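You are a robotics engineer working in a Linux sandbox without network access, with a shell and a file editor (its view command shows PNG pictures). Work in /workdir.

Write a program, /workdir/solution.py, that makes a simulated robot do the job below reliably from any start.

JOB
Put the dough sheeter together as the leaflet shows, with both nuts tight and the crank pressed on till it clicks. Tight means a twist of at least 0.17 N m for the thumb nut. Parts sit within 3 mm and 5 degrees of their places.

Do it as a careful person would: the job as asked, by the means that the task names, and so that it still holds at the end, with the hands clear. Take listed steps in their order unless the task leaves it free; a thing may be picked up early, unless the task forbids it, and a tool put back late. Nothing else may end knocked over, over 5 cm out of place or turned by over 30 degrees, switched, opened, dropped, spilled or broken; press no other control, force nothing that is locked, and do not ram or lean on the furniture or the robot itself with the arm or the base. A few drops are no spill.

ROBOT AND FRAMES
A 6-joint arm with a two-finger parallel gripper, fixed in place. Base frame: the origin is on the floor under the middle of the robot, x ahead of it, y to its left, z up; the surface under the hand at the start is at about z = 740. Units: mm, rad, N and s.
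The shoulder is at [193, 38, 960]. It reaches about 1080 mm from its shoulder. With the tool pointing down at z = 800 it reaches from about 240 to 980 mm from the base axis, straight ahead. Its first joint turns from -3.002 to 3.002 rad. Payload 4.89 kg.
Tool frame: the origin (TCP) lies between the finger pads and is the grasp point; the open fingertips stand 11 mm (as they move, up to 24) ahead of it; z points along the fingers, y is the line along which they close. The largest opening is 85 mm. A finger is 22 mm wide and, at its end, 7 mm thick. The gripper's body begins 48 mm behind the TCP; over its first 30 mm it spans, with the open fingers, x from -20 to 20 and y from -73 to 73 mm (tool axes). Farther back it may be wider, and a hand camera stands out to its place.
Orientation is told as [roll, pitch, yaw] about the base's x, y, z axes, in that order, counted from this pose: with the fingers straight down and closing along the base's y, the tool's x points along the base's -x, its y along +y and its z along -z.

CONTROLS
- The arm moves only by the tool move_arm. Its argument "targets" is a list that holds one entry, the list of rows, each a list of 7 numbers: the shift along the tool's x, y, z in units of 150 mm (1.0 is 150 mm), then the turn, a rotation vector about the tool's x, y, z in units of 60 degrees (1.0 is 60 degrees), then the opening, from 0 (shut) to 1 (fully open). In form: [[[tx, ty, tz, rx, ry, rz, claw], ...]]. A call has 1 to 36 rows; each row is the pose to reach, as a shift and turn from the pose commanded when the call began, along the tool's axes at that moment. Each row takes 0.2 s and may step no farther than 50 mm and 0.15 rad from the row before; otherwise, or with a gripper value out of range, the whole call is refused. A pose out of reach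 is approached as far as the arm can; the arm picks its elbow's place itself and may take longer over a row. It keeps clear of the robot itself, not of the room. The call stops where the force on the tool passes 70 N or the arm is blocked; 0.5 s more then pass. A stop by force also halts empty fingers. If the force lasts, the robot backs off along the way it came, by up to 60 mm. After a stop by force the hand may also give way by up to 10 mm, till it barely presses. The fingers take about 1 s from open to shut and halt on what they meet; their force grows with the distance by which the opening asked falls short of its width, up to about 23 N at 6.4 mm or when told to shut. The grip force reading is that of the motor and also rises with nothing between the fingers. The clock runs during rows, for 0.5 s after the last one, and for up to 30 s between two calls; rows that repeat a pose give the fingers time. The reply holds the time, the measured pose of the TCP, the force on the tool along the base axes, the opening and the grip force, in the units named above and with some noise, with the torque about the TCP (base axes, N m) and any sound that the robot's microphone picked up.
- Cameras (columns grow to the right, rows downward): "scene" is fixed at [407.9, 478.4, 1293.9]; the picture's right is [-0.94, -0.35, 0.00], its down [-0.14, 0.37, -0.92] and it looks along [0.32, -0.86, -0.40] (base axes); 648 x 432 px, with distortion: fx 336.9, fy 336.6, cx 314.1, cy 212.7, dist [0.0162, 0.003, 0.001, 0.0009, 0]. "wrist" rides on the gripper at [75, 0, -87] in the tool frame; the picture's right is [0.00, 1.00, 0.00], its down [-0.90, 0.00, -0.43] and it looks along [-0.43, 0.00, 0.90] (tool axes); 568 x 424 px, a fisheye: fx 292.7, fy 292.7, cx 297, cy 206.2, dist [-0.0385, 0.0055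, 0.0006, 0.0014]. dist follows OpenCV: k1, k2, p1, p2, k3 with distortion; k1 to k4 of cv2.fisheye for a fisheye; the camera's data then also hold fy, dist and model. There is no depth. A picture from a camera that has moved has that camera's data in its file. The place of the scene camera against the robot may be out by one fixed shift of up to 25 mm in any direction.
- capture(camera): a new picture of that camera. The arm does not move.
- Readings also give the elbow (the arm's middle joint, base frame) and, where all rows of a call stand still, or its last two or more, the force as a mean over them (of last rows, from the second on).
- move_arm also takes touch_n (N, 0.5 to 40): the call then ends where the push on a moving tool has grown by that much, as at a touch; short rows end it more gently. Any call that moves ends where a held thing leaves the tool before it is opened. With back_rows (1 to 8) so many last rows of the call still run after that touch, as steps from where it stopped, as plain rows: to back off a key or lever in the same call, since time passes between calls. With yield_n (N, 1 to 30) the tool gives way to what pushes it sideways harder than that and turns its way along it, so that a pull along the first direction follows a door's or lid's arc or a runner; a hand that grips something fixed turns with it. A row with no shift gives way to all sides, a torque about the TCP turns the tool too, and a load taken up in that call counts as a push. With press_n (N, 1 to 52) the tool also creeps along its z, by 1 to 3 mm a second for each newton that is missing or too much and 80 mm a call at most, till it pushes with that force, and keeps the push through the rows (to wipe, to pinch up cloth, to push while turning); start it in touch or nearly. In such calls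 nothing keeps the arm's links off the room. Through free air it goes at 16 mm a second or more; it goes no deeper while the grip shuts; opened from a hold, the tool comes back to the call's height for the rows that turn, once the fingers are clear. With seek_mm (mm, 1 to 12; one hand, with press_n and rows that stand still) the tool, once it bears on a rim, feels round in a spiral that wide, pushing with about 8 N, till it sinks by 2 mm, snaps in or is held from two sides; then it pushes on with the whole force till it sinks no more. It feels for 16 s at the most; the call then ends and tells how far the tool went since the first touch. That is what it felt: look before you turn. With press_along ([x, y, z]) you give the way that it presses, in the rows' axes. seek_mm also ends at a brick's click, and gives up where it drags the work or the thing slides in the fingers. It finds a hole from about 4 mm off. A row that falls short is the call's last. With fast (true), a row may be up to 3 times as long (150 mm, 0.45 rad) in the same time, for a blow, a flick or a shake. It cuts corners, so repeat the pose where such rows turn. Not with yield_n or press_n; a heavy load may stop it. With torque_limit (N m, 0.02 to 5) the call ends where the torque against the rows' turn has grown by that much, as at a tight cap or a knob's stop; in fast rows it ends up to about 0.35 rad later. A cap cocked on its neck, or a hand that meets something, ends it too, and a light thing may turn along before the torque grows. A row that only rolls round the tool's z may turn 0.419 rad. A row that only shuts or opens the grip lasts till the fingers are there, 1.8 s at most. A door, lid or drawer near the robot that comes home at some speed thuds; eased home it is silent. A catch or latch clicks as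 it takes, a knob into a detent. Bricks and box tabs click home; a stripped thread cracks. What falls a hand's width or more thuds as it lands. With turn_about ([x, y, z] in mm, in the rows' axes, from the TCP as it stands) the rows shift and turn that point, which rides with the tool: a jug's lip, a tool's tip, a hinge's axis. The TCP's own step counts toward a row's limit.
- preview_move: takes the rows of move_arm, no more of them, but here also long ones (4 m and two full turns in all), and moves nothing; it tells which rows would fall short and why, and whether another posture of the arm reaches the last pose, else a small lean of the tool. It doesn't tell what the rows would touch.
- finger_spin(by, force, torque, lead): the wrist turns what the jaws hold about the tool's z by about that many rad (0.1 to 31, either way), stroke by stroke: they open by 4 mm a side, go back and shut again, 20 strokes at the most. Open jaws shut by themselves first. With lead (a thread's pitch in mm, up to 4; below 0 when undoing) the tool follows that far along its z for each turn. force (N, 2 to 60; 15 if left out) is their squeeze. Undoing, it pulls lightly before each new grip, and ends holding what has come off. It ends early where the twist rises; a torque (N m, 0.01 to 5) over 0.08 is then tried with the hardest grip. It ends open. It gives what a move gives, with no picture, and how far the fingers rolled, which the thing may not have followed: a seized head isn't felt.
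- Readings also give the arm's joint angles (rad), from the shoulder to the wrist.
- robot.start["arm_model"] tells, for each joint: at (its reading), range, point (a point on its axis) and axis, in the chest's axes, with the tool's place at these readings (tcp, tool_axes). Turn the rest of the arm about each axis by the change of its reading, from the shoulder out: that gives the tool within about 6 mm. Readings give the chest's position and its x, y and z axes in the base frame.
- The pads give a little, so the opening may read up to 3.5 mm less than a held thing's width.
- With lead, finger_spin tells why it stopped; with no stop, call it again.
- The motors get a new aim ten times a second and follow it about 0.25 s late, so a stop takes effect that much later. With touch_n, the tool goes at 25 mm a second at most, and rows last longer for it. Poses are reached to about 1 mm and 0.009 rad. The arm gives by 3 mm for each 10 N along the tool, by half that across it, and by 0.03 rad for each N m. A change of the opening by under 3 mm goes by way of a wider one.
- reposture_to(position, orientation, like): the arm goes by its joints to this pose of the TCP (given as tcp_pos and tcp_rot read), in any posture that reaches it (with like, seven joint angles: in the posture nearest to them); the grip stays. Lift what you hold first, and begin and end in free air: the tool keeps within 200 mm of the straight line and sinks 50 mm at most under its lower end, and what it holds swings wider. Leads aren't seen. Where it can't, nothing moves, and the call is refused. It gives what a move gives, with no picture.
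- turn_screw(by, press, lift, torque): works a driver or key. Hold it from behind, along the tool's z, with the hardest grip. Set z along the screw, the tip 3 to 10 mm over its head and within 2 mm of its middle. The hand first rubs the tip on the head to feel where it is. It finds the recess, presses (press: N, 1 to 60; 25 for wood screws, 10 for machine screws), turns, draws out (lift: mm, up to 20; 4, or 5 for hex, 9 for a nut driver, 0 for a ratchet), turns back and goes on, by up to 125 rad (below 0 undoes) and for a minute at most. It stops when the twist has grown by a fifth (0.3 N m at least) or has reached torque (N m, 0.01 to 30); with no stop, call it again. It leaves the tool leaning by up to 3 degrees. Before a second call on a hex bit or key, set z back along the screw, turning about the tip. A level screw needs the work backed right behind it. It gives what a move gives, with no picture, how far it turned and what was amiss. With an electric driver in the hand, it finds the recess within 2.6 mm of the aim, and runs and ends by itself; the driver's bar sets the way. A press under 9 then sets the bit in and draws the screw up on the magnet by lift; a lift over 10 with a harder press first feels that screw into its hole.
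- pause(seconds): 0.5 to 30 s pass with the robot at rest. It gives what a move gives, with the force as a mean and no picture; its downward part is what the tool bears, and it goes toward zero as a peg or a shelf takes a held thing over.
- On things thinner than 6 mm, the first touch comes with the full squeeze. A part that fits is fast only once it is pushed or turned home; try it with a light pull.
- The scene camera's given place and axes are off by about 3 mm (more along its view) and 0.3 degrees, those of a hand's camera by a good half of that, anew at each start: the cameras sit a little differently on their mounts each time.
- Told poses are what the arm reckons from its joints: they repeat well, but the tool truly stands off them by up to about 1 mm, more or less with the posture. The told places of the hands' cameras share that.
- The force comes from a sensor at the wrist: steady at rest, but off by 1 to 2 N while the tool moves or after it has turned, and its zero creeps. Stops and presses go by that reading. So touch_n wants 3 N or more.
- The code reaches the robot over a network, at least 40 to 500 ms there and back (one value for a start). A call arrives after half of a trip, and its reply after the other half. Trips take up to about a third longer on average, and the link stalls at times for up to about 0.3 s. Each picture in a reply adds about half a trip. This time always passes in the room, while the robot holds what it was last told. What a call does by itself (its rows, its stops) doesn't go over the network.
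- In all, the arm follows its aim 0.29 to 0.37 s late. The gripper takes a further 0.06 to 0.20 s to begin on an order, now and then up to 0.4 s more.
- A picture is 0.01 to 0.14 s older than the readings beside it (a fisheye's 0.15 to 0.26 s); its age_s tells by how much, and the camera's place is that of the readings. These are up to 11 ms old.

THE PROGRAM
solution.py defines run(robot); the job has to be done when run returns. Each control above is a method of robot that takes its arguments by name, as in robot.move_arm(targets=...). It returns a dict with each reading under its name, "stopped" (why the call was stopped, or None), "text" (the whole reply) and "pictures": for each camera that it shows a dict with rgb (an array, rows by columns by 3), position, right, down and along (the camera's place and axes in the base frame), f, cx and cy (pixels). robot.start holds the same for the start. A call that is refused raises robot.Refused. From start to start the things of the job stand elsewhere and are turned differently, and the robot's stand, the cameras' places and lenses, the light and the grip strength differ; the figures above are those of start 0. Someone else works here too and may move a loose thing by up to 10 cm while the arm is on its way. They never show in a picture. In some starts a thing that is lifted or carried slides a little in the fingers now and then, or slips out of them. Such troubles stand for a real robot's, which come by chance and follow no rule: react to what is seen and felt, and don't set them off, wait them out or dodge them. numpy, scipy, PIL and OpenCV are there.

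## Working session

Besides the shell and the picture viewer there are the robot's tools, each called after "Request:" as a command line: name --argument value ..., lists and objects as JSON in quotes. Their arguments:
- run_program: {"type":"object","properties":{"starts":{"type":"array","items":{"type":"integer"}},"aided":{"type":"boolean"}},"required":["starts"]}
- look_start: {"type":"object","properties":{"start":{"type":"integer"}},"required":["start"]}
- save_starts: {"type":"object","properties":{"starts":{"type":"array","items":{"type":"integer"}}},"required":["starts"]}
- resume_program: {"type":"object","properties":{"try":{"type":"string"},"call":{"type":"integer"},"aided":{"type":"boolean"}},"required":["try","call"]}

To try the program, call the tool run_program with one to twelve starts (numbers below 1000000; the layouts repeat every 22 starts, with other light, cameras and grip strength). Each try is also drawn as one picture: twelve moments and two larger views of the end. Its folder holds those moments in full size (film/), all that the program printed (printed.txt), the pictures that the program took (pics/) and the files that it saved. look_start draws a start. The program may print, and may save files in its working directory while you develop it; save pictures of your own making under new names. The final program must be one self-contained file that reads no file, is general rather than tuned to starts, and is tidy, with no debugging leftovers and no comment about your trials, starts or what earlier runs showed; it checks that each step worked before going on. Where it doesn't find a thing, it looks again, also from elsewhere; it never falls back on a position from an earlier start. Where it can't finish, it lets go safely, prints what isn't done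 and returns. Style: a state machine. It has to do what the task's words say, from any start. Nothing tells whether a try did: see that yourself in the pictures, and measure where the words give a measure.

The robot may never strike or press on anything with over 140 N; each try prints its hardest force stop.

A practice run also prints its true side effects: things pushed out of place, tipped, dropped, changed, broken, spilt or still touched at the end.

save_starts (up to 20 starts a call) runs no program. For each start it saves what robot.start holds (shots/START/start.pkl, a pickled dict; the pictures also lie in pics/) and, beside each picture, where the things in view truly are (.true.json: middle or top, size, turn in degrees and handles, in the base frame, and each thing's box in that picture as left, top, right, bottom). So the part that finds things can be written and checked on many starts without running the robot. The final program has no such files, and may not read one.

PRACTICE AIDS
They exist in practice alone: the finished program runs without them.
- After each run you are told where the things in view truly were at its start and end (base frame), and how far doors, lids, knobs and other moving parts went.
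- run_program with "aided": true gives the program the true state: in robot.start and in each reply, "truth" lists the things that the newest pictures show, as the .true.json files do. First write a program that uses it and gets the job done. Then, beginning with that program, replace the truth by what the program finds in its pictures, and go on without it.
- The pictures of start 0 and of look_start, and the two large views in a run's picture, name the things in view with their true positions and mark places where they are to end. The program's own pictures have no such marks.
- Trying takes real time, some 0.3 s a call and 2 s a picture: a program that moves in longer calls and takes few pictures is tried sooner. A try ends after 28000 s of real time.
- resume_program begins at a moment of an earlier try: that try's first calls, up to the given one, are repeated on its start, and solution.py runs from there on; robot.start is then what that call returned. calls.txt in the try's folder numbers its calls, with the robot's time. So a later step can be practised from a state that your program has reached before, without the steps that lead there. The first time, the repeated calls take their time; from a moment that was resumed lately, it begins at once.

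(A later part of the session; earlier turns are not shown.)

```bash
cd /workdir/dev; cat src/7_job.py
```

```text
# ---------------------------------------------------------------------------------------- the job

HOVER = 18  # how far over its guides a part is held for the last look
THREAD = 5.7  # how far a nut has to be screwed down
PITCH = 1.0
NUT_TORQUE = 0.25  # N m; 0.17 are asked for
FIRM = (0.5, 0.1, 0.3, 0.1, 0.1, 0.1)  # how far a part may be off in a firm grip; z is the line of closing
SLID = (3, 3, 0.3, 0.2, 0.2, 4)  # and in one that it has slid in
MOST_SETBACKS = 9  # for each step; a new grip on the table counts as one


class Assembly:
    """The job as a state machine. Each state is a method that returns the next state."""

    def __init__(self, robot):
        self.arm, self.room = Arm(robot), Room()
        self.step = STEPS[0]
        self.part = self.plan = None
        self.in_hand = None  # the held part's pose in the tool's axes
        self.tried_again = False  # with the present grip
        self.setbacks = Counter()
        self.flaws = []

    def run(self, state):
        while state:
            try:
                state = state()
            except Trouble as trouble:
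                state = self.after(trouble)

    def after(self, trouble):
        print(f"{self.step.name}: {trouble}")
        self.setbacks[self.step] += 1
        return self.recover if self.setbacks[self.step] <= MOST_SETBACKS + 2 else self.finish

    # helpers

    def to_do(self):
        return [step for step in STEPS if step not in self.room.fitted]

    def laden(self):
        return self.in_hand is not None and self.arm.width > 1.5

    def holding(self):
        """Whether the fingers are as far apart as the planned grip has them."""
        return self.laden() and -4 < self.arm.width - self.plan.grip.width < 2

    def travel(self, goal):
        load = [] if self.in_hand is None else [self.part.kind.shape.hull.at(self.in_hand)]
        body = Boxes.joined([hand(max(self.arm.width, self.arm.opening)), *load])
        self.arm.go(route(self.arm.aim, goal, body, self.room.obstacles(floor=self.room.tallest_loose())))

    def picture_from(self, tool):
        if tool is not self.arm.aim:
            self.travel(tool)
        return self.arm.picture()

    def sweep(self):
        """Pictures from high above, to the left and to the right for as far as the table goes."""
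        pictures, first = [], bearing(origin(self.arm.tool))[0] + 9 * (self.setbacks[self.step] % 3)
        stations = [(580, 12), (815, 0)]
        for side, start in ((1, first), (-1, first - 23)):
            for direction in np.unique(np.clip(start + 23 * side * np.arange(6), -90, 90))[::side]:
                ahead = Chart(at_bearing(direction, 720, 0), 90)
                if pictures and sum(ahead.share(c, pictures, TABLE_TOP) for c in ("wood", FRAME.colour)).mean() < 0.2:
                    break
                for distance, tilt in stations:
                    tool = shift(at_bearing(direction, distance, TABLE_TOP + 330)) @ turn(Z, direction) @ turn(Y, tilt)
                    pictures.append(self.picture_from(within_reach(tool @ DOWN)))
                stations.reverse()
        return pictures

    def pictures_round(self, thing, angles, nearest):
        """Pictures of a thing from so far off the vertical and to the side, where the arm gets there."""
        views = [next(viewpoints(thing, self.room, self.arm.camera, [slant, slant - 12], [side, side - 35, side + 35],
                                 nearest + np.array([0, 30, 70, 130])), None) for slant, side in angles]
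        return [self.picture_from(view) for view in views if view is not None] or [self.arm.picture()]

    def way_out(self):
        return self.room.seat(self.step)[:3, 2] if self.plan.final else Z

    def goal(self, height):
        """The tool's pose that holds the part so far short of where it is to go."""
        return shift(height * self.way_out()) @ self.plan.put.part @ inverse(self.in_hand)

    def height(self):
        """How far the part in the hand is short of where it is to go."""
        return (origin(self.arm.tool) - origin(self.goal(0))) @ self.way_out()

    def look_at_hand(self, picture):
        """Sees how the part sits in the fingers; tells whether it has slid."""
        kind, pictures, others = self.part.kind, [picture], self.room.things()
        pads = self.arm.tool @ shift((fingertip(self.arm.width) - 8) * Z) @ turn(X, 90)
        firm = fit(kind.shape, self.arm.tool @ self.in_hand, pictures, FIRM, others, pads, (5, 4, 3, 2, 2))
        poses = [firm] + [fit(kind.shape, guess, pictures, SLID, others, pads, (6, 4, 3, 2, 2))
                          for guess in (firm, *edge_guesses(kind.shape, firm, pictures, pads, 25, 3))]
        scores = [likeness(kind, pose, pictures, others) + 0.08 * (pose is firm) - 0.004 * sum(apart(firm, pose))
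                  for pose in poses]
        if not self.holding() or max(scores) < 0.7 * SEEN:
            raise Trouble("it has slid far in the fingers")
        self.part.pose = poses[np.argmax(scores)]
        self.in_hand = inverse(self.arm.tool) @ self.part.pose
        distance, angle = apart(firm, self.part.pose)
        return distance > 1.5 or angle > 2.5

    def present_grip(self):
        return Grip(inverse(self.in_hand), self.plan.grip.width, 0)

    def off_seat(self, pose):
        """How far the part's middle is from its place at this pose, in the seat's axes."""
        middle = self.part.kind.shape.middle
        return apply(inverse(self.room.seat(self.step)) @ pose, middle) - middle

    def in_guides(self, pose):
        return self.part.kind is self.step.kind and norm(self.off_seat(pose)[:2]) < 10

    def draw_out(self):
        """Draws the held part out of its guides; tells whether it was in or over them."""
        pose = self.arm.tool @ self.in_hand
        if self.in_guides(pose):
            way = (self.part.kind.travel + HOVER - self.off_seat(pose)[2]) * self.room.seat(self.step)[:3, 2]
            self.arm.move(shift(way) @ self.arm.aim, 5)
        return self.in_guides(pose)

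    def is_fast(self):
        """Tries the held part with a light pull, and eases it back by half of the way that it came."""
        start = self.arm.aim
        fast = self.arm.feel(shift(8 * self.way_out()) @ start, 4, 0.5) and self.holding()
        self.arm.move(partway(start, self.arm.aim, 0.4))
        return fast

    # states

    def survey(self):
        """Finds the frame, sets the camera right by it and finds the loose parts."""
        self.arm.opening = WIDEST
        room, pictures = self.room, self.sweep()
        room.find_frame(pictures)
        near = self.pictures_round(room.frame, ((12, -140), (35, -80), (0, -20), (40, 10), (35, 80), (12, 130)), 250)
        room.calibrate(near)
        room.find_loose(pictures + near)
        return self.choose

    def search(self):
        """Looks all over the table for what is missing; from the second time on, however it may lie."""
        self.arm.opening = WIDEST
        self.room.find_loose(self.sweep())
        for thing in self.room.missing:
            thing.upset |= thing.kind is self.step.kind
        return self.choose

    def choose(self):
        """Takes up the leaflet's next step."""
        if not self.to_do() or self.setbacks[self.to_do()[0]] > MOST_SETBACKS:
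            return self.finish
        self.step = self.to_do()[0]
        parts = [thing for thing in self.room.loose if thing.kind is self.step.kind]
        if not parts:
            raise Trouble("it wasn't found")
        self.part = min(parts, key=lambda thing: (not thing.handled, bearing(thing.middle)[1]))
        return self.locate

    def locate(self):
        """Looks where the part and its neighbours are now; from the second view on, however it may lie."""
        views = viewpoints(self.part, self.room, self.arm.camera, (10, 22, 35), (0, 60, -60), (300, 380))
        self.arm.opening = WIDEST
        for view in itertools.islice(views, 0, 5, 2):
            picture = self.picture_from(view)
            if self.room.find_again(self.part, [picture]):
                self.room.refresh(picture, self.part.middle, self.part)
                return self.examine if self.part.upset else self.prepare
            self.part.upset = True
        self.room.note_missing(self.part)
        raise Trouble("it isn't where it was")

    def examine(self):
        """Looks from several sides how a fallen part lies."""
        if not self.room.find_again(self.part, self.pictures_round(self.part, ((32, -75), (25, 0), (32, 75)), 210)):
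            self.room.note_missing(self.part)
            raise Trouble("it can't be made out")
        return self.prepare

    def prepare(self):
        """Plans the grip and the way to the seat."""
        self.plan = plan_moves(self.part, self.room.seat(self.step), self.room)
        self.setbacks[self.step] += not (self.plan and self.plan.final)
        if self.plan:
            return self.reach
        return self.nudge if self.in_guides(self.part.pose) else self.make_room

    def make_room(self):
        """Plans to move the part or a neighbour to a free spot."""
        gaps = {thing: thing.hull.gap(self.part.hull, 99) for thing in self.room.loose}
        for thing in sorted(gaps, key=gaps.get):
            if gaps[thing] < 70 and (thing.upset or not (thing.kind.stand or thing.handled)):
                self.plan = plan_clearing(thing, self.room)
                if self.plan:
                    self.part = thing
                    return self.reach
        return self.nudge

    def nudge(self):
        """Strokes a part that can't be gripped with the shut fingertips: into its seat, or to where there is room."""
        part, room, beside_seat = self.part, self.room, self.in_guides(self.part.pose)
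        way = -room.frame.pose[:3, :2] @ self.off_seat(part.pose)[:2] if beside_seat else plan_stroke(part, room)
        tool = None if way is None else fingertips_on(part, way, room)
        if tool is None:
            raise Trouble("there is no way to get at it")
        self.arm.opening = 0
        self.travel(shift(20 * Z) @ tool)
        if self.arm.feel(shift(-np.ptp(part.corners[:, 2]) * Z) @ tool, 4, 1):
            stroke = shift(way * (1 + RUN_UP / norm(way)))
            self.arm.follow(straight(self.arm.aim, stroke @ self.arm.aim, 1.5), press_n=6,
                            press_along=self.arm.in_tool_axes(-Z))
        self.arm.move(shift(BACK_OFF * Z) @ self.arm.aim, 10)
        self.arm.set_opening(WIDEST)
        if beside_seat:
            room.loose.remove(part)
            return self.verify
        part.pose, part.upset = shift(way) @ part.pose, True
        return self.choose

    def reach(self):
        """Has a close look at the part and puts the open fingers round it."""
        pick, kind, others = self.plan.pick, self.part.kind, self.room.things(self.part)
        self.arm.opening = pick.opening
        pictures = [self.picture_from(pick.tool @ shift(-BACK_OFF * Z))]
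        seen = best_fit(kind, [pick.part], pictures, others, 2, ON_TABLE / 8)
        if seen.score < 0.8 * SEEN:
            self.part.upset |= self.setbacks[self.step] > 1
            raise Trouble("it has been moved")
        self.part.pose = seen.pose
        tool = seen.pose @ self.plan.grip.tool
        if self.arm.follow(straight(tool @ shift(-BACK_OFF * Z), tool, 4), touch_n=6):
            self.arm.move(tool @ shift(-BACK_OFF * Z))
            raise Trouble("the fingers met something")
        return self.grasp

    def grasp(self):
        self.in_hand = inverse(self.plan.grip.tool)
        self.arm.set_opening(0)
        self.part.handled, self.part.upset = True, not self.holding()
        if self.part.upset:
            self.in_hand = None
            self.arm.set_opening(self.plan.pick.opening)
            self.arm.move(self.arm.aim @ shift(-BACK_OFF * Z))
            raise Trouble("the fingers didn't get hold of it")
        self.room.loose.remove(self.part)
        self.tried_again = False
        if not self.draw_out():
            self.arm.move(shift(20 * Z) @ self.arm.aim, 6)
        return self.carry

    def carry(self):
        self.travel(self.goal(HOVER + self.plan.final * self.part.kind.travel))
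        return self.align if self.plan.final else self.set_down

    def align(self):
        """Looks how the part sits in the fingers and where exactly its guides are."""
        kind, frame, picture = self.part.kind, self.room.frame, self.arm.picture()
        if self.look_at_hand(picture):
            put = hold_in_seat(kind, self.present_grip(), self.room.seat(self.step), self.room.obstacles(), 15)
            if not put or apart(put.tool, self.arm.tool)[1] > 15:
                raise Trouble("it has slid in the fingers")
            self.plan.put = put
        seen = fit(FRAME.shape, frame.pose, [picture], (0.5, 0.5, 0.05, 0, 0, 0.05),
                   [self.part, *self.room.things(frame)], shift(origin(self.goal(0))))
        self.plan.put.part = seen @ inverse(frame.pose) @ self.plan.put.part
        frame.pose = seen
        return self.screw if kind is THUMB_NUT else self.press_on if kind is CRANK else self.insert

    def set_down(self):
        self.arm.feel(self.goal(-6), 3, 1.5)
        return self.release

    def lower(self):
        """Lowers the part onto whatever is below and lets go of it there."""
        self.arm.feel(shift((self.room.height - self.arm.aim[2, 3]) * Z) @ self.arm.aim, 3, 3)
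        self.arm.set_opening(self.plan.grip.width + 12)
        self.part.pose, self.in_hand = self.arm.tool @ self.in_hand, None
        self.room.note_fallen(self.part)
        self.arm.move(self.arm.aim @ shift(-BACK_OFF * Z), 10)
        return self.choose

    def insert(self):
        """Feels the part into its guides and down to its seat."""
        travel, fall = self.part.kind.travel, self.plan.put.fall
        heights = [*np.arange(travel + 4, travel - 5, -1.5), *np.arange(travel - 5, fall + 3, -4),
                   *np.arange(min(travel - 5, fall + 3), fall or -2, -1.5), fall or -2]
        self.arm.move(self.goal(travel + 6))
        self.arm.follow(map(self.goal, heights), touch_n=5)
        caught_at = np.inf
        while self.holding() and fall + 1.5 < self.height() < caught_at - 5:
            caught_at = self.height()
            self.arm.press(-Z, 9, 3, seek_mm=3)
        if not self.holding() or self.height() > fall + 3:
            raise Trouble("it didn't go down to its seat")
        if self.part.kind.rolls:  # leave the same room for the blocks at both of its ends
            across = self.room.frame.pose[:3, 0]
            self.arm.move(shift(across * (across @ (origin(self.goal(0)) - origin(self.arm.aim)))) @ self.arm.aim)
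        return self.release

    def screw(self):
        """Sets the nut on the tip of its stud and starts the thread."""
        self.arm.move(self.goal(THUMB_NUT.travel + 5))
        self.arm.feel(self.goal(0), 3, 1)
        if self.holding() and self.height() > THREAD + 1.5:
            self.arm.press(-Z, 8, 3, seek_mm=3)
        if not self.holding() or abs(self.height() - THREAD) > 2.8:
            raise Trouble("it didn't go onto its stud")
        squarely = shift(THREAD * Z) @ self.plan.put.part @ self.plan.grip.tool
        if max(apart(self.arm.tool, squarely)) > 1.4:
            self.arm.set_opening(self.plan.put.opening + 4)
            self.arm.move(squarely)
            self.arm.set_opening(0)
            self.in_hand = inverse(self.plan.grip.tool)
        self.arm.follow([self.arm.aim @ turn(Z, angle) for angle in range(10, 100, 10)], press_n=5)
        return self.tighten

    def tighten(self):
        """Turns the nut down, stroke by stroke, till it is tight."""
        for _ in range(6):
            if "torque asked" in self.arm.call("finger_spin", by=25, torque=NUT_TORQUE, lead=PITCH):
                return self.release
            if self.height() < -2.5:
                break
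        self.flaws.append(f"the {self.step.name} isn't tight")
        return self.release

    def press_on(self):
        """Pushes the crank onto the splined shaft till it clicks."""
        self.arm.move(self.goal(CRANK.travel + 6))
        self.arm.feel(self.goal(-5), 5, 1)
        for force in (10, 15, 20):
            if self.holding() and not self.arm.clicked:
                on_rim = {"seek_mm": 3} if self.height() > CRANK.travel - 7 else {}
                self.arm.press(-self.way_out(), force, 8, **on_rim)
        if not self.arm.clicked and not (self.holding() and self.height() < 3 and self.is_fast()):
            raise Trouble("it didn't click")
        return self.release

    def release(self):
        self.arm.set_opening(self.plan.put.opening)
        self.part.pose, self.in_hand = self.plan.put.part, None
        if not self.plan.final:
            self.part.upset = self.plan.put.part[2, :3] @ self.plan.pick.part[2, :3] < 0.9  # turned over
            self.room.loose.append(self.part)
        self.arm.move(self.arm.aim @ shift(-BACK_OFF * Z), 10)
        return self.verify if self.plan.final else self.choose

    def verify(self):
        """Looks whether the part sits in its place."""
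        seat = self.part.pose = self.room.seat(self.step)
        views = [self.arm.aim] if in_sight(self.part, self.arm.aim, self.room, self.arm.camera) else []
        views += viewpoints(self.part, self.room, self.arm.camera, (35, 22), (70, -70, 0), [270])
        pictures, pose, enough = [], None, min(len(views), 2 if self.setbacks[self.step] else 1)
        for view in views[:3]:
            pictures.append(self.picture_from(view))
            pose = self.room.find_in_guides(self.step, pictures)
            if pose is not None and np.less(apart(pose, seat), (2.7, 4.5)).all() and len(pictures) >= enough:
                self.room.fitted[self.step] = self.part
                return self.choose
        if pose is None:
            self.room.note_fallen(self.part)
        else:
            self.part.pose = pose
            self.room.loose.append(self.part)
        raise Trouble("it isn't in its place")

    def recover(self):
        """A part that is still held gets one more try and is then set down; one that is lost is looked for."""
        if self.laden():
            if self.draw_out() and self.plan.final and not self.tried_again:
                self.tried_again = True
                return self.align
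            grip = self.present_grip()
            put = hold_at(grip, stopovers(self.part, self.room), self.room.obstacles(), 62)
            if not put:
                return self.lower
            self.plan = Plan(put.cost, grip, self.plan.pick, put, False)
            return self.carry
        if self.in_hand is not None:
            self.part.pose, self.in_hand = self.arm.tool @ self.in_hand, None
            if self.in_guides(self.part.pose):
                self.arm.move(self.arm.aim @ shift(-BACK_OFF * Z), 10)
                self.arm.set_opening(WIDEST)
                return self.verify
            self.room.note_fallen(self.part)
        if self.setbacks[self.step] > MOST_SETBACKS:
            return self.finish
        if not self.room.loose and not self.room.fitted:
            return self.survey
        return self.search if self.room.missing else self.choose

    def finish(self):
        """Frees the hand, takes it clear and says what isn't done."""
        try:
            if self.laden():
                self.lower()
            self.arm.move(within_reach(shift(max(0, TABLE_TOP + 300 - self.arm.aim[2, 3]) * Z) @ self.arm.aim))
        except Trouble as trouble:
            self.flaws.append(f"the hand isn't clear ({trouble})")
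        self.flaws += [f"the {step.name} isn't in its place" for step in self.to_do()]
        print(f"Not done: {'; '.join(self.flaws)}." if self.flaws else "The dough sheeter is put together.")
```

```bash
cd /workdir/dev; cat src/5_room.py; cat src/6_planner.py
```

```text
# --------------------------------------------------------------------------------------- the room

SEARCH_ORDER = [DRIVE_ROLLER, PLAIN_ROLLER, FEED_TABLE, TAKE_OFF_TABLE, FINGER_GUARD, FLOUR_PAN, CAP_BAR,
                GAP_BLOCK, TOP_BLOCK, BED_BLOCK, CRANK, THUMB_NUT]  # large things first: small ones fit into them
BOARD = 11.5  # the boards that things are delivered on are lower than this


def table_outline(chart, pictures):
    """The corners of the wooden top, as far as the pictures show it."""
    top = (chart.share("wood", pictures, TABLE_TOP) > 0.6).astype(np.uint8)
    for narrowest in (3, 15):
        top = cv2.morphologyEx(top, cv2.MORPH_OPEN, np.ones((narrowest, narrowest)))
        patches = cv2.findContours(top, cv2.RETR_EXTERNAL, cv2.CHAIN_APPROX_SIMPLE)[0]
        if not patches:
            raise Trouble("the table isn't in view")
        largest = max(patches, key=cv2.contourArea)
        top = cv2.fillPoly(np.zeros_like(top), [largest], 1)
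    return cv2.boxPoints(cv2.minAreaRect(largest)) * chart.cell + chart.corner


class Room:
    """What has been seen of the table and the things on it."""

    def __init__(self):
        self.height = TABLE_TOP
        self.corners = None
        self.frame = None
        self.leaflet = []
        self.missing = [Thing(step.kind, SAME) for step in STEPS]
        self.loose = []
        self.fitted = {}  # step: thing
        self.homes = {}  # kind: its pose on its stand

    def things(self, without=None):
        return [t for t in (self.frame, *self.leaflet, *self.fitted.values(), *self.loose) if t and t is not without]

    def seat(self, step):
        return self.frame.pose @ step.seat

    def solids(self, without=None):
        stands = [kind.stand.hull.at(home) for kind, home in self.homes.items()]
        return stands + [thing.hull for thing in self.things(without)]

    def obstacles(self, without=None, floor=0.0):
        return Boxes.joined([Boxes.between((-1500, 1500, -1500, 1500, 0, self.height + floor)), *self.solids(without)])

    def tallest_loose(self):
        """The height of the tallest thing that someone may have put in the way."""
        return max([CRADLE_HEIGHT] + [thing.top[2] - self.height for thing in self.loose])

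    def chart(self):
        return Chart(self.corners.mean(0), np.ptp(self.corners, axis=0).max() / 2)

    def relief(self, chart, without=None):
        """For each cell, how high whatever stands there reaches over the table."""
        heights = np.zeros(chart.places.shape[:2], np.float32)
        boxes = [corners for solid in self.solids(without) for corners in solid.lattice((-1, 1))]
        for corners in sorted(boxes, key=lambda corners: corners[:, 2].max()):
            cv2.fillConvexPoly(heights, cv2.convexHull(chart.cells(corners)), corners[:, 2].max() - self.height)
        return heights

    def room_around(self, chart, free):
        """For each cell, how far it is from the table's edge and from the cells that aren't free."""
        table = cv2.fillConvexPoly(np.zeros(free.shape, np.uint8), chart.cells(self.corners), 1)
        return cv2.distanceTransform(table * free, cv2.DIST_L2, 3).clip(0, 999) * chart.cell

    def free_spot(self, thing):
        """A point of the table in easy reach with room for the thing and the hand."""
        chart = self.chart()
        room = np.minimum(self.room_around(chart, self.relief(chart, thing) <= 0), thing.kind.shape.radius + 85)
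        strain = np.maximum(abs(norm(chart.places - SHOULDER[:2], axis=2) - 650) - 130, 0)
        worth = room - strain - 0.04 * norm(chart.places - thing.middle[:2], axis=2)
        return np.r_[chart.places[np.unravel_index(worth.argmax(), worth.shape)], self.height]

    def on_table(self, thing):
        lowest = apply(thing.pose, thing.kind.shape.fixed_edges[:, :3])[:, 2].min()
        within = cv2.pointPolygonTest(self.corners.astype(np.float32), thing.middle[:2].tolist(), False) > 0
        return within and lowest > self.height - 4

    def note_fallen(self, thing):
        """Takes a thing that has fallen to lie on whatever is below."""
        ground = self.height + np.median(self.relief(Chart(thing.middle, 20), thing))
        thing.pose = shift((ground - thing.corners[:, 2].min()) * Z) @ thing.pose
        thing.upset = True
        self.loose.append(thing)

    def note_missing(self, thing):
        self.loose.remove(thing)
        self.missing.append(thing)

    def note_seen(self, thing, pose):
        thing.pose = pose
        if thing.kind.stand and not thing.handled and not thing.upset:
            self.homes[thing.kind] = pose

    def search(self, thing, pictures, chart, count, farthest=1120, **limits):
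        """Where on the chart the thing may be, the likeliest place first."""
        relief, rests = self.relief(chart, thing), thing.kind.rests
        at_hand = self.room_around(chart, norm(chart.places - SHOULDER[:2], axis=2) < farthest) > 5
        if thing.upset:
            levels, cells = np.unique(relief.round(), return_counts=True)
            grounds = {level: abs(relief - level) < 2 for level in levels[cells * chart.cell ** 2 > 2000]}
        else:
            rests = [shift(-np.r_[thing.middle[:2], self.height]) @ thing.pose] if thing.handled else rests[:1]
            grounds = {0: self.room_around(chart, relief < BOARD) > 5}
        found = [each for level, allowed in grounds.items()
                 for each in find(thing.kind, [shift((self.height + level) * Z) @ rest for rest in rests], pictures,
                                  chart, 1 if level else count, allowed & at_hand, self.things(thing), **limits)]
        return sorted(found, key=lambda each: -each.score)

    def find_frame(self, pictures):
        self.corners = table_outline(Chart(SHOULDER, 1500, cell=5), pictures)
        frames = self.search(self.frame or Thing(FRAME, SAME), pictures, self.chart(), 2)
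        if not frames or frames[0].score < SEEN:
            raise Trouble("the frame isn't in view")
        self.frame = frames[0]
        if not self.leaflet:
            facing = rotation_vector(self.frame.pose)[2] + np.arange(-8, 9, 2)
            self.leaflet = self.search(Thing(LEAFLET, SAME), pictures, self.chart(), 3, np.inf, headings=facing)[:1]
            for leaflet in self.leaflet:
                self.note_seen(leaflet, leaflet.pose)

    def calibrate(self, pictures):
        """Sets the frame's place and the camera's place on the tool right, by views of the frame from all round."""
        camera, told = pictures[0].camera, pictures[0].camera.mount
        rough = fit(FRAME.shape, self.frame.pose, pictures, (9, 9, 0, 0, 0, 3), self.leaflet,
                    reaches=np.geomspace(18, 3, 24), mount_freedom=(1, 1, 1, 0.03, 0.03, 0.03))
        pose = fit(FRAME.shape, rough, pictures, (9, 9, 0.3, 0.05, 0.05, 3), self.leaflet,
                   reaches=(4, 3, 3, 2, 2, 1.5, 1.5), mount_freedom=(1.5, 1.5, 2, 0.2, 0.2, 0.2))
        if likeness(FRAME, pose, pictures, self.leaflet) < SURE:
            camera.mount = told
            raise Trouble("the views of the frame don't agree")
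        self.frame.pose, self.height = pose, pose[2, 3]

    def find_loose(self, pictures):
        """Looks all over the table for the things that are missing or no longer where they were."""
        for thing in list(self.loose):
            if not self.still_there(thing, best_pictures(thing, pictures, self.things(thing))):
                self.note_missing(thing)
        for thing in sorted(self.missing, key=lambda thing: (thing.upset, SEARCH_ORDER.index(thing.kind))):
            found = self.search(thing, pictures, self.chart(), 5)
            if found and found[0].score > 0.8 * SEEN:
                self.note_seen(thing, found[0].pose)
            elif not (thing.upset and any(self.follow_up(thing, lead, pictures) for lead in found[:2])):
                continue
            self.missing.remove(thing)
            self.loose.append(thing)

    def follow_up(self, thing, lead, pictures):
        """Tells whether a fallen thing lies at a place where it was seen only roughly."""
        thing.pose = lead.pose
        return self.find_again(thing, best_pictures(thing, pictures, self.things(thing)))

    def still_there(self, thing, pictures):
        others = self.things(thing)
        pose = fit(thing.kind.shape, thing.pose, pictures, ON_TABLE, others)
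        return likeness(thing.kind, pose, pictures, others) > 0.8 * SEEN

    def find_again(self, thing, pictures):
        """Looks for a thing round the place where it was; tells whether it is there."""
        kind, others = thing.kind, self.things(thing)

        def rated(pose, credit=0.0):
            return Thing(kind, pose, likeness(kind, pose, pictures, others) + credit)

        leads = self.search(thing, pictures, Chart(thing.middle, 130 + kind.shape.radius), 2)[:6]
        found = [rated(lead.pose) for lead in leads if thing.upset or lead.score > 0.8 * SEEN]
        expected = [(thing.pose, -0.05 if thing.upset else 0.08 * thing.handled)]
        if thing.upset and kind in self.homes:
            expected.append((self.homes[kind], 0.08 * thing.handled))
        found += [rated(best_fit(kind, [pose], pictures, others, 2).pose, credit) for pose, credit in expected]
        if thing.upset and all(each.score < SURE for each in found):
            centres = [each.middle for each in (thing, *leads[:1])]
            guesses = [*(each.pose for each in found), *slanted_guesses(kind, centres, pictures, self.height)]
            poses = [fit(kind.shape, guess, pictures, ANYHOW, others, reaches=range(9, 1, -1)) for guess in guesses]
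            found += filter(self.on_table, (rated(pose, -0.11) for pose in poses))
        found = [each for each in found if each.score > SEEN]
        if found:
            self.note_seen(thing, likeliest(found, pictures, others).pose)
        return bool(found)

    def find_in_guides(self, step, pictures):
        """The step's part as it is seen in or over its seat, or None."""
        kind, seat, others = step.kind, self.seat(step), self.things(self.fitted.get(step))
        guesses = [seat @ shift(height * Z) for height in np.arange(0, kind.travel + 6, 5)]
        guesses += [seat @ shift((0, aside, 6)) for aside in (-7, 7)]
        poses = [fit(kind.shape, guess, pictures, (0.3, 0.3, 1, 0.4, 0.4, 0.4), others,
                     guess @ shift(kind.shape.middle), (4, 3, 2, 2)) for guess in guesses]
        scores = [likeness(kind, pose, pictures, others) + 0.04 * (pose is poses[0]) for pose in poses]
        return poses[np.argmax(scores)] if max(scores) > 0.8 * SEEN else None

    def refresh(self, picture, centre, without=None):
        """Follows those loose things near the centre that the picture shows to have been moved."""
        for thing in self.loose:
            others = self.things(thing)
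            if thing is not without and norm(thing.middle - centre) < 170 + thing.kind.shape.radius \
                    and picture.shows(thing.corners, others).mean() > 0.7 \
                    and not self.still_there(thing, [picture]):
                self.find_again(thing, [picture])


# --------------------------------------------------------------------------------------- planning

BACK_OFF = 45  # how far from a grip the hand stands before and after it
RUN_UP = 6  # how far behind a thing's middle a stroke begins


def clearance(tool, body, obstacles):
    """The least gap between the obstacles and the arm with the body that it carries (in the tool's axes)."""
    links = arm_links(tool)
    return Boxes.joined([links, body.at(tool)]).gap(obstacles) if links else -np.inf


def route(start, goal, body, obstacles):
    """A way up, over and down to the goal, no higher than is needed to pass over everything."""
    ends = [(pose, body.at(pose).lattice((-1, 1))[..., 2].min()) for pose in (start, goal)]
    for height in TABLE_TOP + np.arange(50, 340, 10):
        up, over = (within_reach(shift(max(0, height - bottom) * Z) @ pose) for pose, bottom in ends)
        across = swing(up, over)
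        if all(clearance(pose, body, obstacles) > 16 for pose in [up, *across]):
            break
    return [*straight(start, up), *across, *straight(over, goal)]


@dataclass
class Hold:
    """The hand on a part at one place."""
    cost: float
    tool: np.ndarray
    part: np.ndarray
    opening: float  # of the fingers, as they come or go
    fall: float = 0.0  # how far short of that place the hand has to stop


def cheapest(options):
    return min(filter(None, options), key=lambda option: option.cost, default=None)


def hold_at(grip, poses, obstacles, steepest=70, plays=(16, 9, 5), most_fall=0.0):
    """The best way to have this grip on a part that is at any one of the poses, or None."""
    def strain(tool):
        return lean(tool) / 20 + abs(yaw_and_lean(tool)[0] - bearing(origin(tool))[0]) / 200

    def gaps(tool, shut, opened):
        yield clearance(tool, shut, obstacles)
        for way in (0, BACK_OFF / 2, BACK_OFF):
            yield clearance(tool @ shift(-way * Z), opened, obstacles)
        yield clearance(shift(20 * Z) @ tool, shut, obstacles)
        yield clearance(within_reach(shift(90 * Z) @ tool @ shift(-BACK_OFF * Z)), opened, obstacles)

    best = None
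    ways = [(strain(pose @ grip.tool), pose) for pose in poses if lean(pose @ grip.tool) <= steepest]
    for (cost, pose), fall, play in itertools.product(sorted(ways, key=lambda way: way[0]),
                                                      np.arange(0, most_fall + 0.1), plays):
        cost += fall / 2 + 8 / play
        if best and cost >= best.cost:
            continue
        tool = shift(fall * Z) @ pose @ grip.tool
        if all(gap > 1.2 for gap in gaps(tool, hand(grip.width), hand(grip.width + play))):
            best = Hold(cost, tool, pose, grip.width + play, fall)
    return best


def hold_in_seat(kind, grip, seat, obstacles, leeway=0):
    poses = [] if grip.spare else [seat @ shift(-kind.drift * Y) @ way for way in kind.alike]
    return hold_at(grip, poses, obstacles, kind.steepest + leeway, (9, 5), kind.fall)


@dataclass
class Plan:
    cost: float
    grip: Grip
    pick: Hold
    put: Hold
    final: bool  # whether the part goes to its seat, or to the table for a new grip


def stopovers(thing, room, tipping=False):
    """The poses in which the thing could be set down: on its stand, or in a free spot."""
    kind, spot = thing.kind, shift(room.free_spot(thing))
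    rests = [kind.grounded(way) for way in (SAME, *(kind.tipping if tipping and kind.tipping else kind.toppled))]
    on_stand = []
    if kind.stand:
        on_stand = [room.homes[kind] @ way for way in kind.alike[::1 + len(kind.alike) // 24] if kind in room.homes]
        rests = [] if on_stand and kind.rolls else rests[1:]
    poses, solids = [spot @ heading @ rest for rest in rests for heading in turns(Z, 45)], Boxes.joined(room.solids(thing))
    return on_stand + [pose for pose in poses if kind.shape.hull.at(pose).gap(solids) > 8]


def plan_moves(thing, seat, room):
    """The first pick and put on the cheapest way to the seat, with new grips on the table if need be."""
    kind, obstacles = thing.kind, room.obstacles(thing)
    picks = {grip: hold_at(grip, [thing.pose @ way for way in kind.alike], obstacles) for grip in kind.grips}
    picks = {grip: pick for grip, pick in picks.items() if pick}
    puts = {grip: hold_in_seat(kind, grip, seat, obstacles) for grip in picks}
    direct = cheapest(Plan(grip.cost + picks[grip].cost + put.cost, grip, picks[grip], put, True)
                      for grip, put in puts.items() if put)
    if direct or not picks:
        return direct

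    stops = [{grip: hold_at(grip, [pose], obstacles, 62, (16,)) for grip in kind.grips}
             for pose in stopovers(thing, room)]
    puts = {grip: hold_in_seat(kind, grip, seat, obstacles) for grip in kind.grips}
    to_go = {grip: grip.cost + put.cost for grip, put in puts.items() if put}
    for _ in range(3):
        options = []
        for holds in stops:
            onward = [hold.cost + to_go[grip] for grip, hold in holds.items() if hold and grip in to_go]
            options += [(grip, hold, grip.cost + hold.cost + min(onward)) for grip, hold in holds.items()
                        if hold and onward]
        relay = cheapest(Plan(picks[grip].cost + cost, grip, picks[grip], put, False)
                         for grip, put, cost in options if grip in picks)
        if relay:
            return relay
        for grip, _, cost in options:
            to_go[grip] = min(cost, to_go.get(grip, np.inf))
    return None


def plan_clearing(thing, room):
    """A pick and put that sets the thing down in a free spot, by any grip that there is room for."""
    kind, obstacles = thing.kind, room.obstacles(thing)
    stops, poses = stopovers(thing, room, tipping=True), [thing.pose @ way for way in kind.alike]
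    for slants in ([SAME], [turn(Y, angle) for angle in (-6, -3, 3, 6)],
                   [turn(Y, angle) @ turn(X, roll) for angle in (-5, 0, 5) for roll in (-7, 7)]):
        plans = []
        for square, slant in itertools.product(kind.grips, slants):
            grip = Grip(square.tool @ about(shift((fingertip(square.width) - 6) * Z), slant), square.width, square.cost)
            pick = hold_at(grip, poses, obstacles)
            put = pick and hold_at(grip, stops, obstacles, 62)
            plans.append(put and Plan(grip.cost + pick.cost + put.cost, grip, pick, put, False))
        if any(plans):
            return cheapest(plans)
    return None


def plan_stroke(thing, room):
    """A free way along the table that gives the fingers room round the thing, or leads toward such room; or None."""
    kind, obstacles, spot = thing.kind, room.obstacles(thing), room.free_spot(thing)

    def overlap(way):
        return max(0, -thing.hull.at(shift(way + 4 * Z)).gap(obstacles))

    def gives_room(way):
        poses = [shift(way) @ thing.pose @ turned for turned in kind.alike]
        return any(hold_at(grip, poses, obstacles, plays=(5,)) for grip in kind.grips)

    ways = [apply(heading_of(thing.pose[:3, 0]) @ turn(Z, angle), length * X)
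            for length in (10, 20, 40) for angle in (90, -90, 0, 180, 45, -45, 135, -135)]
    ways = [way for way in ways if max(overlap(way / 2), overlap(way)) < overlap(0) + 1
            and room.on_table(Thing(kind, shift(2 * way + 4 * Z) @ thing.pose))]
    toward_room = min(ways, key=lambda way: norm(thing.middle + way - spot), default=None)
    return next(filter(gives_room, ways), toward_room)


def fingertips_on(thing, way, room):
    """A free pose with the shut fingertips on the thing, for a stroke along the way; or None."""
    spot, obstacles = shift(thing.top - RUN_UP * way / norm(way)), room.obstacles(thing)
    for slant, depth, angle in itertools.product((0, 15, 30), (8, -6), (0, 180, 90, 270)):
        outward = about(heading_of(thing.middle - SHOULDER), turn(Y, -slant))
        tool = spot @ outward @ heading_of(way) @ turn(Z, angle) @ DOWN @ shift(-fingertip(0) * Z)
        if clearance(shift(-depth * Z) @ tool, hand(0), obstacles) > 1:
            return tool
    return None


def in_sight(thing, tool, room, camera):
    return not any(other.hides(thing.top[None], origin(tool @ camera.mount))[0] for other in room.things(thing))


def viewpoints(thing, room, camera, slants, sides, distances):
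    """Those poses of the tool that are free and show the thing, from so far off the vertical and to the side."""
    obstacles = room.obstacles(floor=room.tallest_loose())
    for slant, side, distance in itertools.product(slants, sides, distances):
        facing = turn(Z, bearing(thing.middle)[0] + side) @ turn(Y, -slant)
        eye = thing.middle + apply(facing, distance * Z)
        tool = shift(eye) @ facing @ turn(Y, 10) @ DOWN @ shift(-origin(camera.mount))
        if clearance(tool, hand(WIDEST), obstacles) > 20 and in_sight(thing, tool, room, camera):
            yield tool
```

```bash
cd /workdir/dev; cat dv.py sh.py ed.py mk.sh; cat src/9_dev.py; cat inject.py
```

```text
"""offline helpers: loads the sources into this module"""
import glob,pickle,json,time,sys,os
exec(compile(''.join(open(f).read() for f in sorted(glob.glob('/workdir/dev/src/[1-9]*.py'))),'core','exec'))
np.set_printoptions(suppress=True,precision=2,linewidth=170)
def toolpose(d):
    T=shift(d['tcp_pos']); T[:3,:3]=Rotation.from_euler('xyz',d['tcp_rot']).as_matrix()@np.diag([-1.,1,-1]); return T
def startpic(s):
    d=pickle.load(open(f'/workdir/shots/{s}/start.pkl','rb')); T=toolpose(d); cam=Camera(d['pictures']['wrist'],T)
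    return Picture(d['pictures']['wrist'],T,85,cam)
def snaps(pat,cam):
    out=[]
    for f in sorted(glob.glob('/workdir/runs/'+pat)):
        d=pickle.load(open(f,'rb')); p=Picture(d,toolpose(d),d['last']['gripper_width'],cam); p.name=f.split('/')[-1]; out.append(p)
    return out
KINDS={s.kind.name:s.kind for s in STEPS}
def truth(s):
    T={}
    for c in ['scene','wrist']:
        for t in json.load(open(f'/workdir/shots/{s%22}/pics/000_{c}.true.json'))['things']: T[tuple(t['centre'])]=t
    out=[]
    for c,t in T.items():
        k=KINDS[t['name']]; yaw=t['yaw']-{'plain roller':90,'drive roller':100.2}.get(k.name,0)
        out.append(Thing(k,shift(c)@turn(Z,yaw)@shift(-k.shape.middle)))
    return out
def yawof(T): return np.degrees(np.arctan2(T[1,0],T[0,0]))
def overlay(p,things,centre=None,half=100,sc=3,others=(),label='',free=False):
    c=p.project(things[0].middle) if centre is None else np.array(centre)
    o=np.round(c)-[half,half*.75]
    im=np.clip(p.data['rgb']*p.camera.gains*(1-.35*(1-p.free[...,None])*[0,1,0] if free else 1),0,255)[:,:,::-1].astype(np.uint8)
    im=cv2.warpAffine(im,np.array([[sc,0,-o[0]*sc],[0,sc,-o[1]*sc]],float),(int(2*half*sc),int(1.5*half*sc)),flags=cv2.INTER_CUBIC)
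    im=(255*(im/255.)**.8).astype(np.uint8)
    for t in things:
        for u in (p.outline(t.kind.shape,t.pose,[x for x in [*things,*others] if x is not t])[1]-o)*sc: cv2.circle(im,(int(u[0]*16),int(u[1]*16)),10,(255,0,255),-1,cv2.LINE_AA,4)
    im=im[::-1,::-1].copy(); cv2.putText(im,label,(4,14),0,.45,(0,0,0),3); cv2.putText(im,label,(4,14),0,.45,(0,255,255),1); return im
def grid(ims,cols,out='/workdir/v/m.png'):
    h=max(i.shape[0] for i in ims);w=max(i.shape[1] for i in ims); ims=[cv2.copyMakeBorder(i,0,h-i.shape[0]+2,0,w-i.shape[1]+2,0) for i in ims]
    while len(ims)%cols: ims.append(ims[0]*0)
    cv2.imwrite(out,np.vstack([np.hstack(ims[i:i+cols]) for i in range(0,len(ims),cols)]))
def loadroom(f):
    d=pickle.load(open(f,'rb')); r=Room(); r.height=d['h']; r.corners=d['c']; r.frame=Thing(FRAME,d['f']); r.leaflet=[Thing(LEAFLET,d['l'])]; r.loose=[Thing(KINDS[n],p,.6) for n,p in d['loose']]
    for t in r.leaflet+r.loose: r.note_stand(t)
    return r
def rundir(r): return glob.glob(f'/workdir/runs/{r}*')[0] if not os.path.isdir(f'/workdir/runs/{r}') else f'/workdir/runs/{r}'
def jobat(r,n):
    """the last state saved at or before call n"""
    fs=[f for f in sorted(glob.glob(rundir(r)+'/state_*.pkl'),key=os.path.getmtime) if int(os.path.basename(f).split('_')[1])<=n]; return load_job(fs[-1])
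def pic(r,n,cam):
    d=pickle.load(open(glob.glob(rundir(r)+'/pic_%03d_*.pkl'%n)[0],'rb')); p=Picture(d,d['tool'],d['width'],cam); p.n=n; return p
def picnums(r,tag='*'): return sorted(int(os.path.basename(f).split('_')[1]) for f in glob.glob(rundir(r)+f'/pic_*_{tag}.pkl'))
def edge_report(shape,obs,reach=4,least=15):
    """obs: (pose, picture, others); prints how far each straight edge is off"""
    G={}
    for pose,p,others in obs:
        pts,px,nm=p.outline(shape,pose,others)
        if not len(pts): continue
        off,st=p.nearest_edges(px,nm,reach); sl=p.slopes(pts,nm)@pose[:3,:3]; loc=apply(inverse(pose),pts)
        for l,o,s,g in zip(loc,off,st,sl):
            k=norm(shape.fixed_edges[:,:3]-l,axis=1)
            if k.min()>.01 or s<6: continue
            d=abs(shape.fixed_edges[k.argmin(),3:])
            if d.max()<.9999: continue
            G.setdefault(tuple('*' if d[i]>.5 else float(round(l[i],2)) for i in range(3)),[]).append((*g,o,p.n))
    for k,v in sorted(G.items(),key=lambda kv:str(kv[0])):
        v=np.array(v)
        if len(v)<least: continue
        w=np.ones(len(v))
        for _ in range(8):
            H=v[:,:3].T@(v[:,:3]*w[:,None])+np.eye(3)*.01*len(v); x=np.linalg.solve(H,v[:,:3].T@(v[:,3]*w)); r=v[:,3]-v[:,:3]@x; w=1/(1+(r/.5)**2)
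        sd=np.sqrt(np.diag(inverse(H))*len(v))*.3
        print('  ',k,'n',len(v),'views',len(set(v[:,4])),' '.join('%s%+.2f(%.1f)'%('xyz'[i],x[i],sd[i]) for i in range(3) if k[i]!='*'),'res %.2f'%np.median(abs(r)))
six=_six; __all__=[k for k in globals() if not k.startswith("__")]
"""sh.py run n[:half] ... : overlay of the known things on pictures"""
from dv import *
ims=[]
for a in sys.argv[1:]:
    if '_' in a: r=a; continue
    n,half=(list(map(int,a.split(':')))+[0])[:2]; j=jobat(r,n); p=pic(r,n,j.arm.camera)
    th=([j.part] if j.part else [])+j.room.things(j.part)
    ims.append(overlay(p,th,centre=None if half else (284,212),half=half or 284,sc=(460 if len(sys.argv)<7 else 310)/(half or 284),label=f'{r} {n}'))
grid(ims,2 if len(ims)<5 else 3)
import glob
def _file(a):
    fs=[f for f in glob.glob('/workdir/dev/src/*.py') if a in open(f).read()]
    assert len(fs)==1 and open(fs[0]).read().count(a)==1,('not unique/missing',a[:80],fs); return fs[0]
def sub(a,b):
    f=_file(a); s=open(f).read(); open(f,'w').write(s.replace(a,b))
def between(a,b,new):
    """replace from a up to (not including) the next b"""
    f=_file(a); s=open(f).read(); i=s.index(a); j=s.index(b,i+len(a)) if b else len(s); open(f,'w').write(s[:i]+new+s[j:])
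#!/bin/bash
# dev build; extra lines from stdin args
cd /workdir; cat dev/src/[1-9]*.py > solution.py; for a in "$@"; do if [ -f "$a" ]; then cat "$a" >> solution.py; else echo "$a" >> solution.py; fi; done; python -m py_compile solution.py && wc -l solution.py


# ---- development wrapper
import pickle, time, os, io, json
np.set_printoptions(suppress=True, precision=2, linewidth=170)
_G = globals(); _T0 = time.time()
_NAMES = {id(v): k for k, v in list(_G.items()) if isinstance(v, Kind) or (isinstance(v, type) and v.__module__ == Kind.__module__)}
_ALL = list(STEPS); _STEPS = {id(s): i for i, s in enumerate(STEPS)}
class _P(pickle.Pickler):
    def persistent_id(self, o):
        if id(o) in _NAMES: return ('g', _NAMES[id(o)])
        if id(o) in _STEPS: return ('s', _STEPS[id(o)])
class _U(pickle.Unpickler):
    def persistent_load(self, p): return _G[p[1]] if p[0] == 'g' else _ALL[p[1]]
def _six(T): return '(%5.2f %5.2f %5.2f |%5.2f %5.2f %5.2f)' % (*origin(T), *rotation_vector(T))
class _Robot:
    def __init__(self, robot, n=0):
        self.r, self.n, self.start, self.Refused, self.job, self.tag = robot, n, robot.start, robot.Refused, None, ''
        self.log = open('log.txt', 'w', buffering=1)
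    def __getattr__(self, name):
        def call(**k):
            if self.n > 750 or time.time() - _T0 > 3000: raise RuntimeError('dev limit')
            rep = getattr(self.r, name)(**k); self.n += 1; j = self.job
            if name == 'capture':
                d = dict(rep['pictures']['wrist'], tool=j.arm.tool, width=j.arm.width, mount=j.arm.camera.mount, truth=rep.get('truth'))
                pickle.dump(d, open('pic_%03d_%s.pkl' % (self.n, self.tag), 'wb'))
            else:
                T = shift(rep['tcp_pos']); T[:3, :3] = Rotation.from_euler('xyz', rep['tcp_rot']).as_matrix()
                F = j.room.frame.pose if j.room.frame else SAME
                opts = {a: (np.round(b, 2).tolist()) for a, b in k.items() if a != 'targets'}
                heard = [l for l in rep['text'].split('\n') if not l.startswith(('t:', 'tcp', 'wrist', 'moment', 'gr', 'joint', 'elbow', 'chest', 'stopped', 'mean'))]
                print('    #%d t%.0f %s%s %s p%s F%s M%s w%.1f g%.0f %s %s' % (self.n, rep['t'], name[:6], len(k['targets'][0]) if 'targets' in k else '', opts or '', origin(inverse(F) @ T).round(1),
                      (F[:3, :3].T @ rep['wrist_force']).round(1), (F[:3, :3].T @ rep['moment']).round(2), rep['gripper_width'], rep['grasp_force'], (rep['stopped'] or '').split('; the commanded')[0].replace('the force on the tool changed by as much as was asked', 'touch').replace('stopped in ', ''), ' / '.join(heard)[:400]), file=self.log)
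            return rep
        return call
def _spy(R):
    f0, l0 = _G['fit'], _G['likeness']
    import sys
    def f(shape, pose, pictures, *a, **k):
        out = f0(shape, pose, pictures, *a, **k); who = sys._getframe(1).f_code.co_name
        if who not in ('best_fit', 'find_in_guides', 'still_there', 'find_again'):
            c = shift(shape.middle); print('      fit', who, 'frame' if shape is FRAME.shape else '', _six(inverse(pose @ c) @ out @ c), file=R.log)
        return out
    def l(kind, *a, **k):
        out = l0(kind, *a, **k); who = sys._getframe(1).f_code.co_name
        if who not in ('<genexpr>', 'find_in_guides'): print('      likeness', who, kind.name, '%.2f' % out, file=R.log)
        return out
    b0 = _G['best_fit']
    def b(kind, guesses, *a):
        out = b0(kind, guesses, *a); c = shift(kind.shape.middle)
        if sys._getframe(1).f_code.co_name == 'reach': print('      fit reach', _six(inverse(guesses[0] @ c) @ out.pose @ c), '\n      likeness reach', kind.name, '%.2f' % out.score, file=R.log)
        return out
    _G['fit'], _G['likeness'], _G['best_fit'] = f, l, b
    g0 = Room.find_in_guides
    def g(self, step, pictures):
        out = g0(self, step, pictures)
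        print('      guides', step.name, None if out is None else (_six(inverse(self.seat(step)) @ out), '%.2f' % l0(step.kind, out, pictures, self.things(self.fitted.get(step)))), file=R.log)
        return out
    Room.find_in_guides = g
_STATES = 'make_room nudge lower tighten examine survey choose locate prepare reach grasp carry align set_down insert screw press_on release verify finish recover give_up push_home inspect tamp search'.split()
def _wrap(job, R, stop):
    for name in _STATES:
        if hasattr(job, name):
            def state(f=getattr(job, name), name=name):
                if time.time() - _T0 > 3000: raise RuntimeError('dev limit')
                R.tag = name; step = job.step.name if job.step else ''
                print('%s [%s] call %d cpu %.0f' % (name.upper(), step, R.n, time.process_time()), file=R.log)
                d = {k: v for k, v in vars(job).items() if k not in _STATES and k != 'arm'}
                _P(open('state_%03d_%s.pkl' % (R.n, name), 'wb')).dump((d, {k: v for k, v in vars(job.arm).items() if k not in ('robot', 'reply')}))
                if stop and stop(job, name): return None
                return f()
            setattr(job, name, state)
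def load_job(path, robot=None):
    d, a = _U(open(path, 'rb')).load(); job = Assembly.__new__(Assembly); vars(job).update(d)
    job.arm = Arm.__new__(Arm); vars(job.arm).update(a); job.arm.robot = robot; job.arm.reply = robot and robot.start
    return job
RESUME = STOP = SCRIPT = None
def run(robot):
    if RESUME:
        n, name = os.path.basename(RESUME)[6:-4].split('_', 1); R = _Robot(robot, int(n)); job = load_job(RESUME, R)
    else:
        R = _Robot(robot); job = Assembly(R); name = 'survey'
    if not hasattr(job.arm, 'aim'): job.arm.aim = job.arm.tool
    R.job = job; _spy(R); _wrap(job, R, STOP); m0 = job.arm.camera.mount
    after = job.after
    def noted(t):
        print('TROUBLE', t, file=R.log); return after(t)
    type(job).after = lambda self, t: noted(t)
    if SCRIPT: SCRIPT(job, R)
    else: job.run(getattr(job, name))
    print('END mount', _six(inverse(m0) @ job.arm.camera.mount), 'calls', R.n, 'cpu %.0f wall %.0f' % (time.process_time(), time.time() - _T0), 'left', len(job.to_do()), 'MB', __import__('resource').getrusage(0).ru_maxrss // 1024, file=R.log)
# fault injection: parts are let go in mid carry, to practise the recovery
def SCRIPT(job, R):
    seed = int(abs(R.start['tcp_pos'][0] * 10 + R.start['tcp_pos'][1] * 7)) + SEED; rng = np.random.default_rng(seed)
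    names, drops = GROUPS[seed % len(GROUPS)]
    STEPS[:] = [s for s in STEPS if any(n in s.name for n in names)]; job.step = STEPS[0]
    due = [s for s in STEPS for n in drops if n in s.name]; print('group', seed % len(GROUPS))
    go, finish = job.arm.go, job.finish
    def dropping(poses):
        if R.tag == 'carry' and job.step in due and job.plan.final:
            due.remove(job.step); job.setbacks[job.step] = 0; steps = [p for a, b in zip([job.arm.aim, *poses], poses) for p in straight(a, b, 45)]
            far = [i for i, p in enumerate(steps) if job.part.kind.shape.hull.at(shift((0, 0, 760 - p[2, 3])) @ p @ job.in_hand).gap(job.room.frame.hull, 99) > NEAR]
            k = int(rng.choice([i for i in far if i < 16] or [1])); rows = []
            for i, p in enumerate(steps[:k + 3]):
                q = inverse(job.arm.aim) @ p; rows.append([*origin(q) / 150, *rotation_vector(q) / 60, (i >= k) * min(85, job.plan.grip.width + 10) / 85])
            job.arm.call('move_arm', targets=[np.array(rows).tolist()]); job.arm.set_opening(0)
            raise Trouble('DROP row %d' % k)
        return go(poses)
    type(job.arm).go = lambda self, poses: dropping(poses)
    def go_on():
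        if job.to_do() and not job.laden():
            bad = job.to_do()[0]; print('FAILED', bad.name)
            free = ('pan', 'table', 'guard', 'crank', 'top', 'nut'); after = STEPS[STEPS.index(bad) + 1:]
            lost = [bad] + ([] if any(n in bad.name for n in free) else [s for s in after if ('nut' in s.name if 'cap' in bad.name else not any(n in s.name for n in ('guard', 'cap', 'nut')))])
            STEPS[:] = [s for s in STEPS if s not in lost]; job.room.missing.clear()
            if job.to_do(): return job.choose
        return finish()
    job.finish = go_on
    job.run(job.survey)
```

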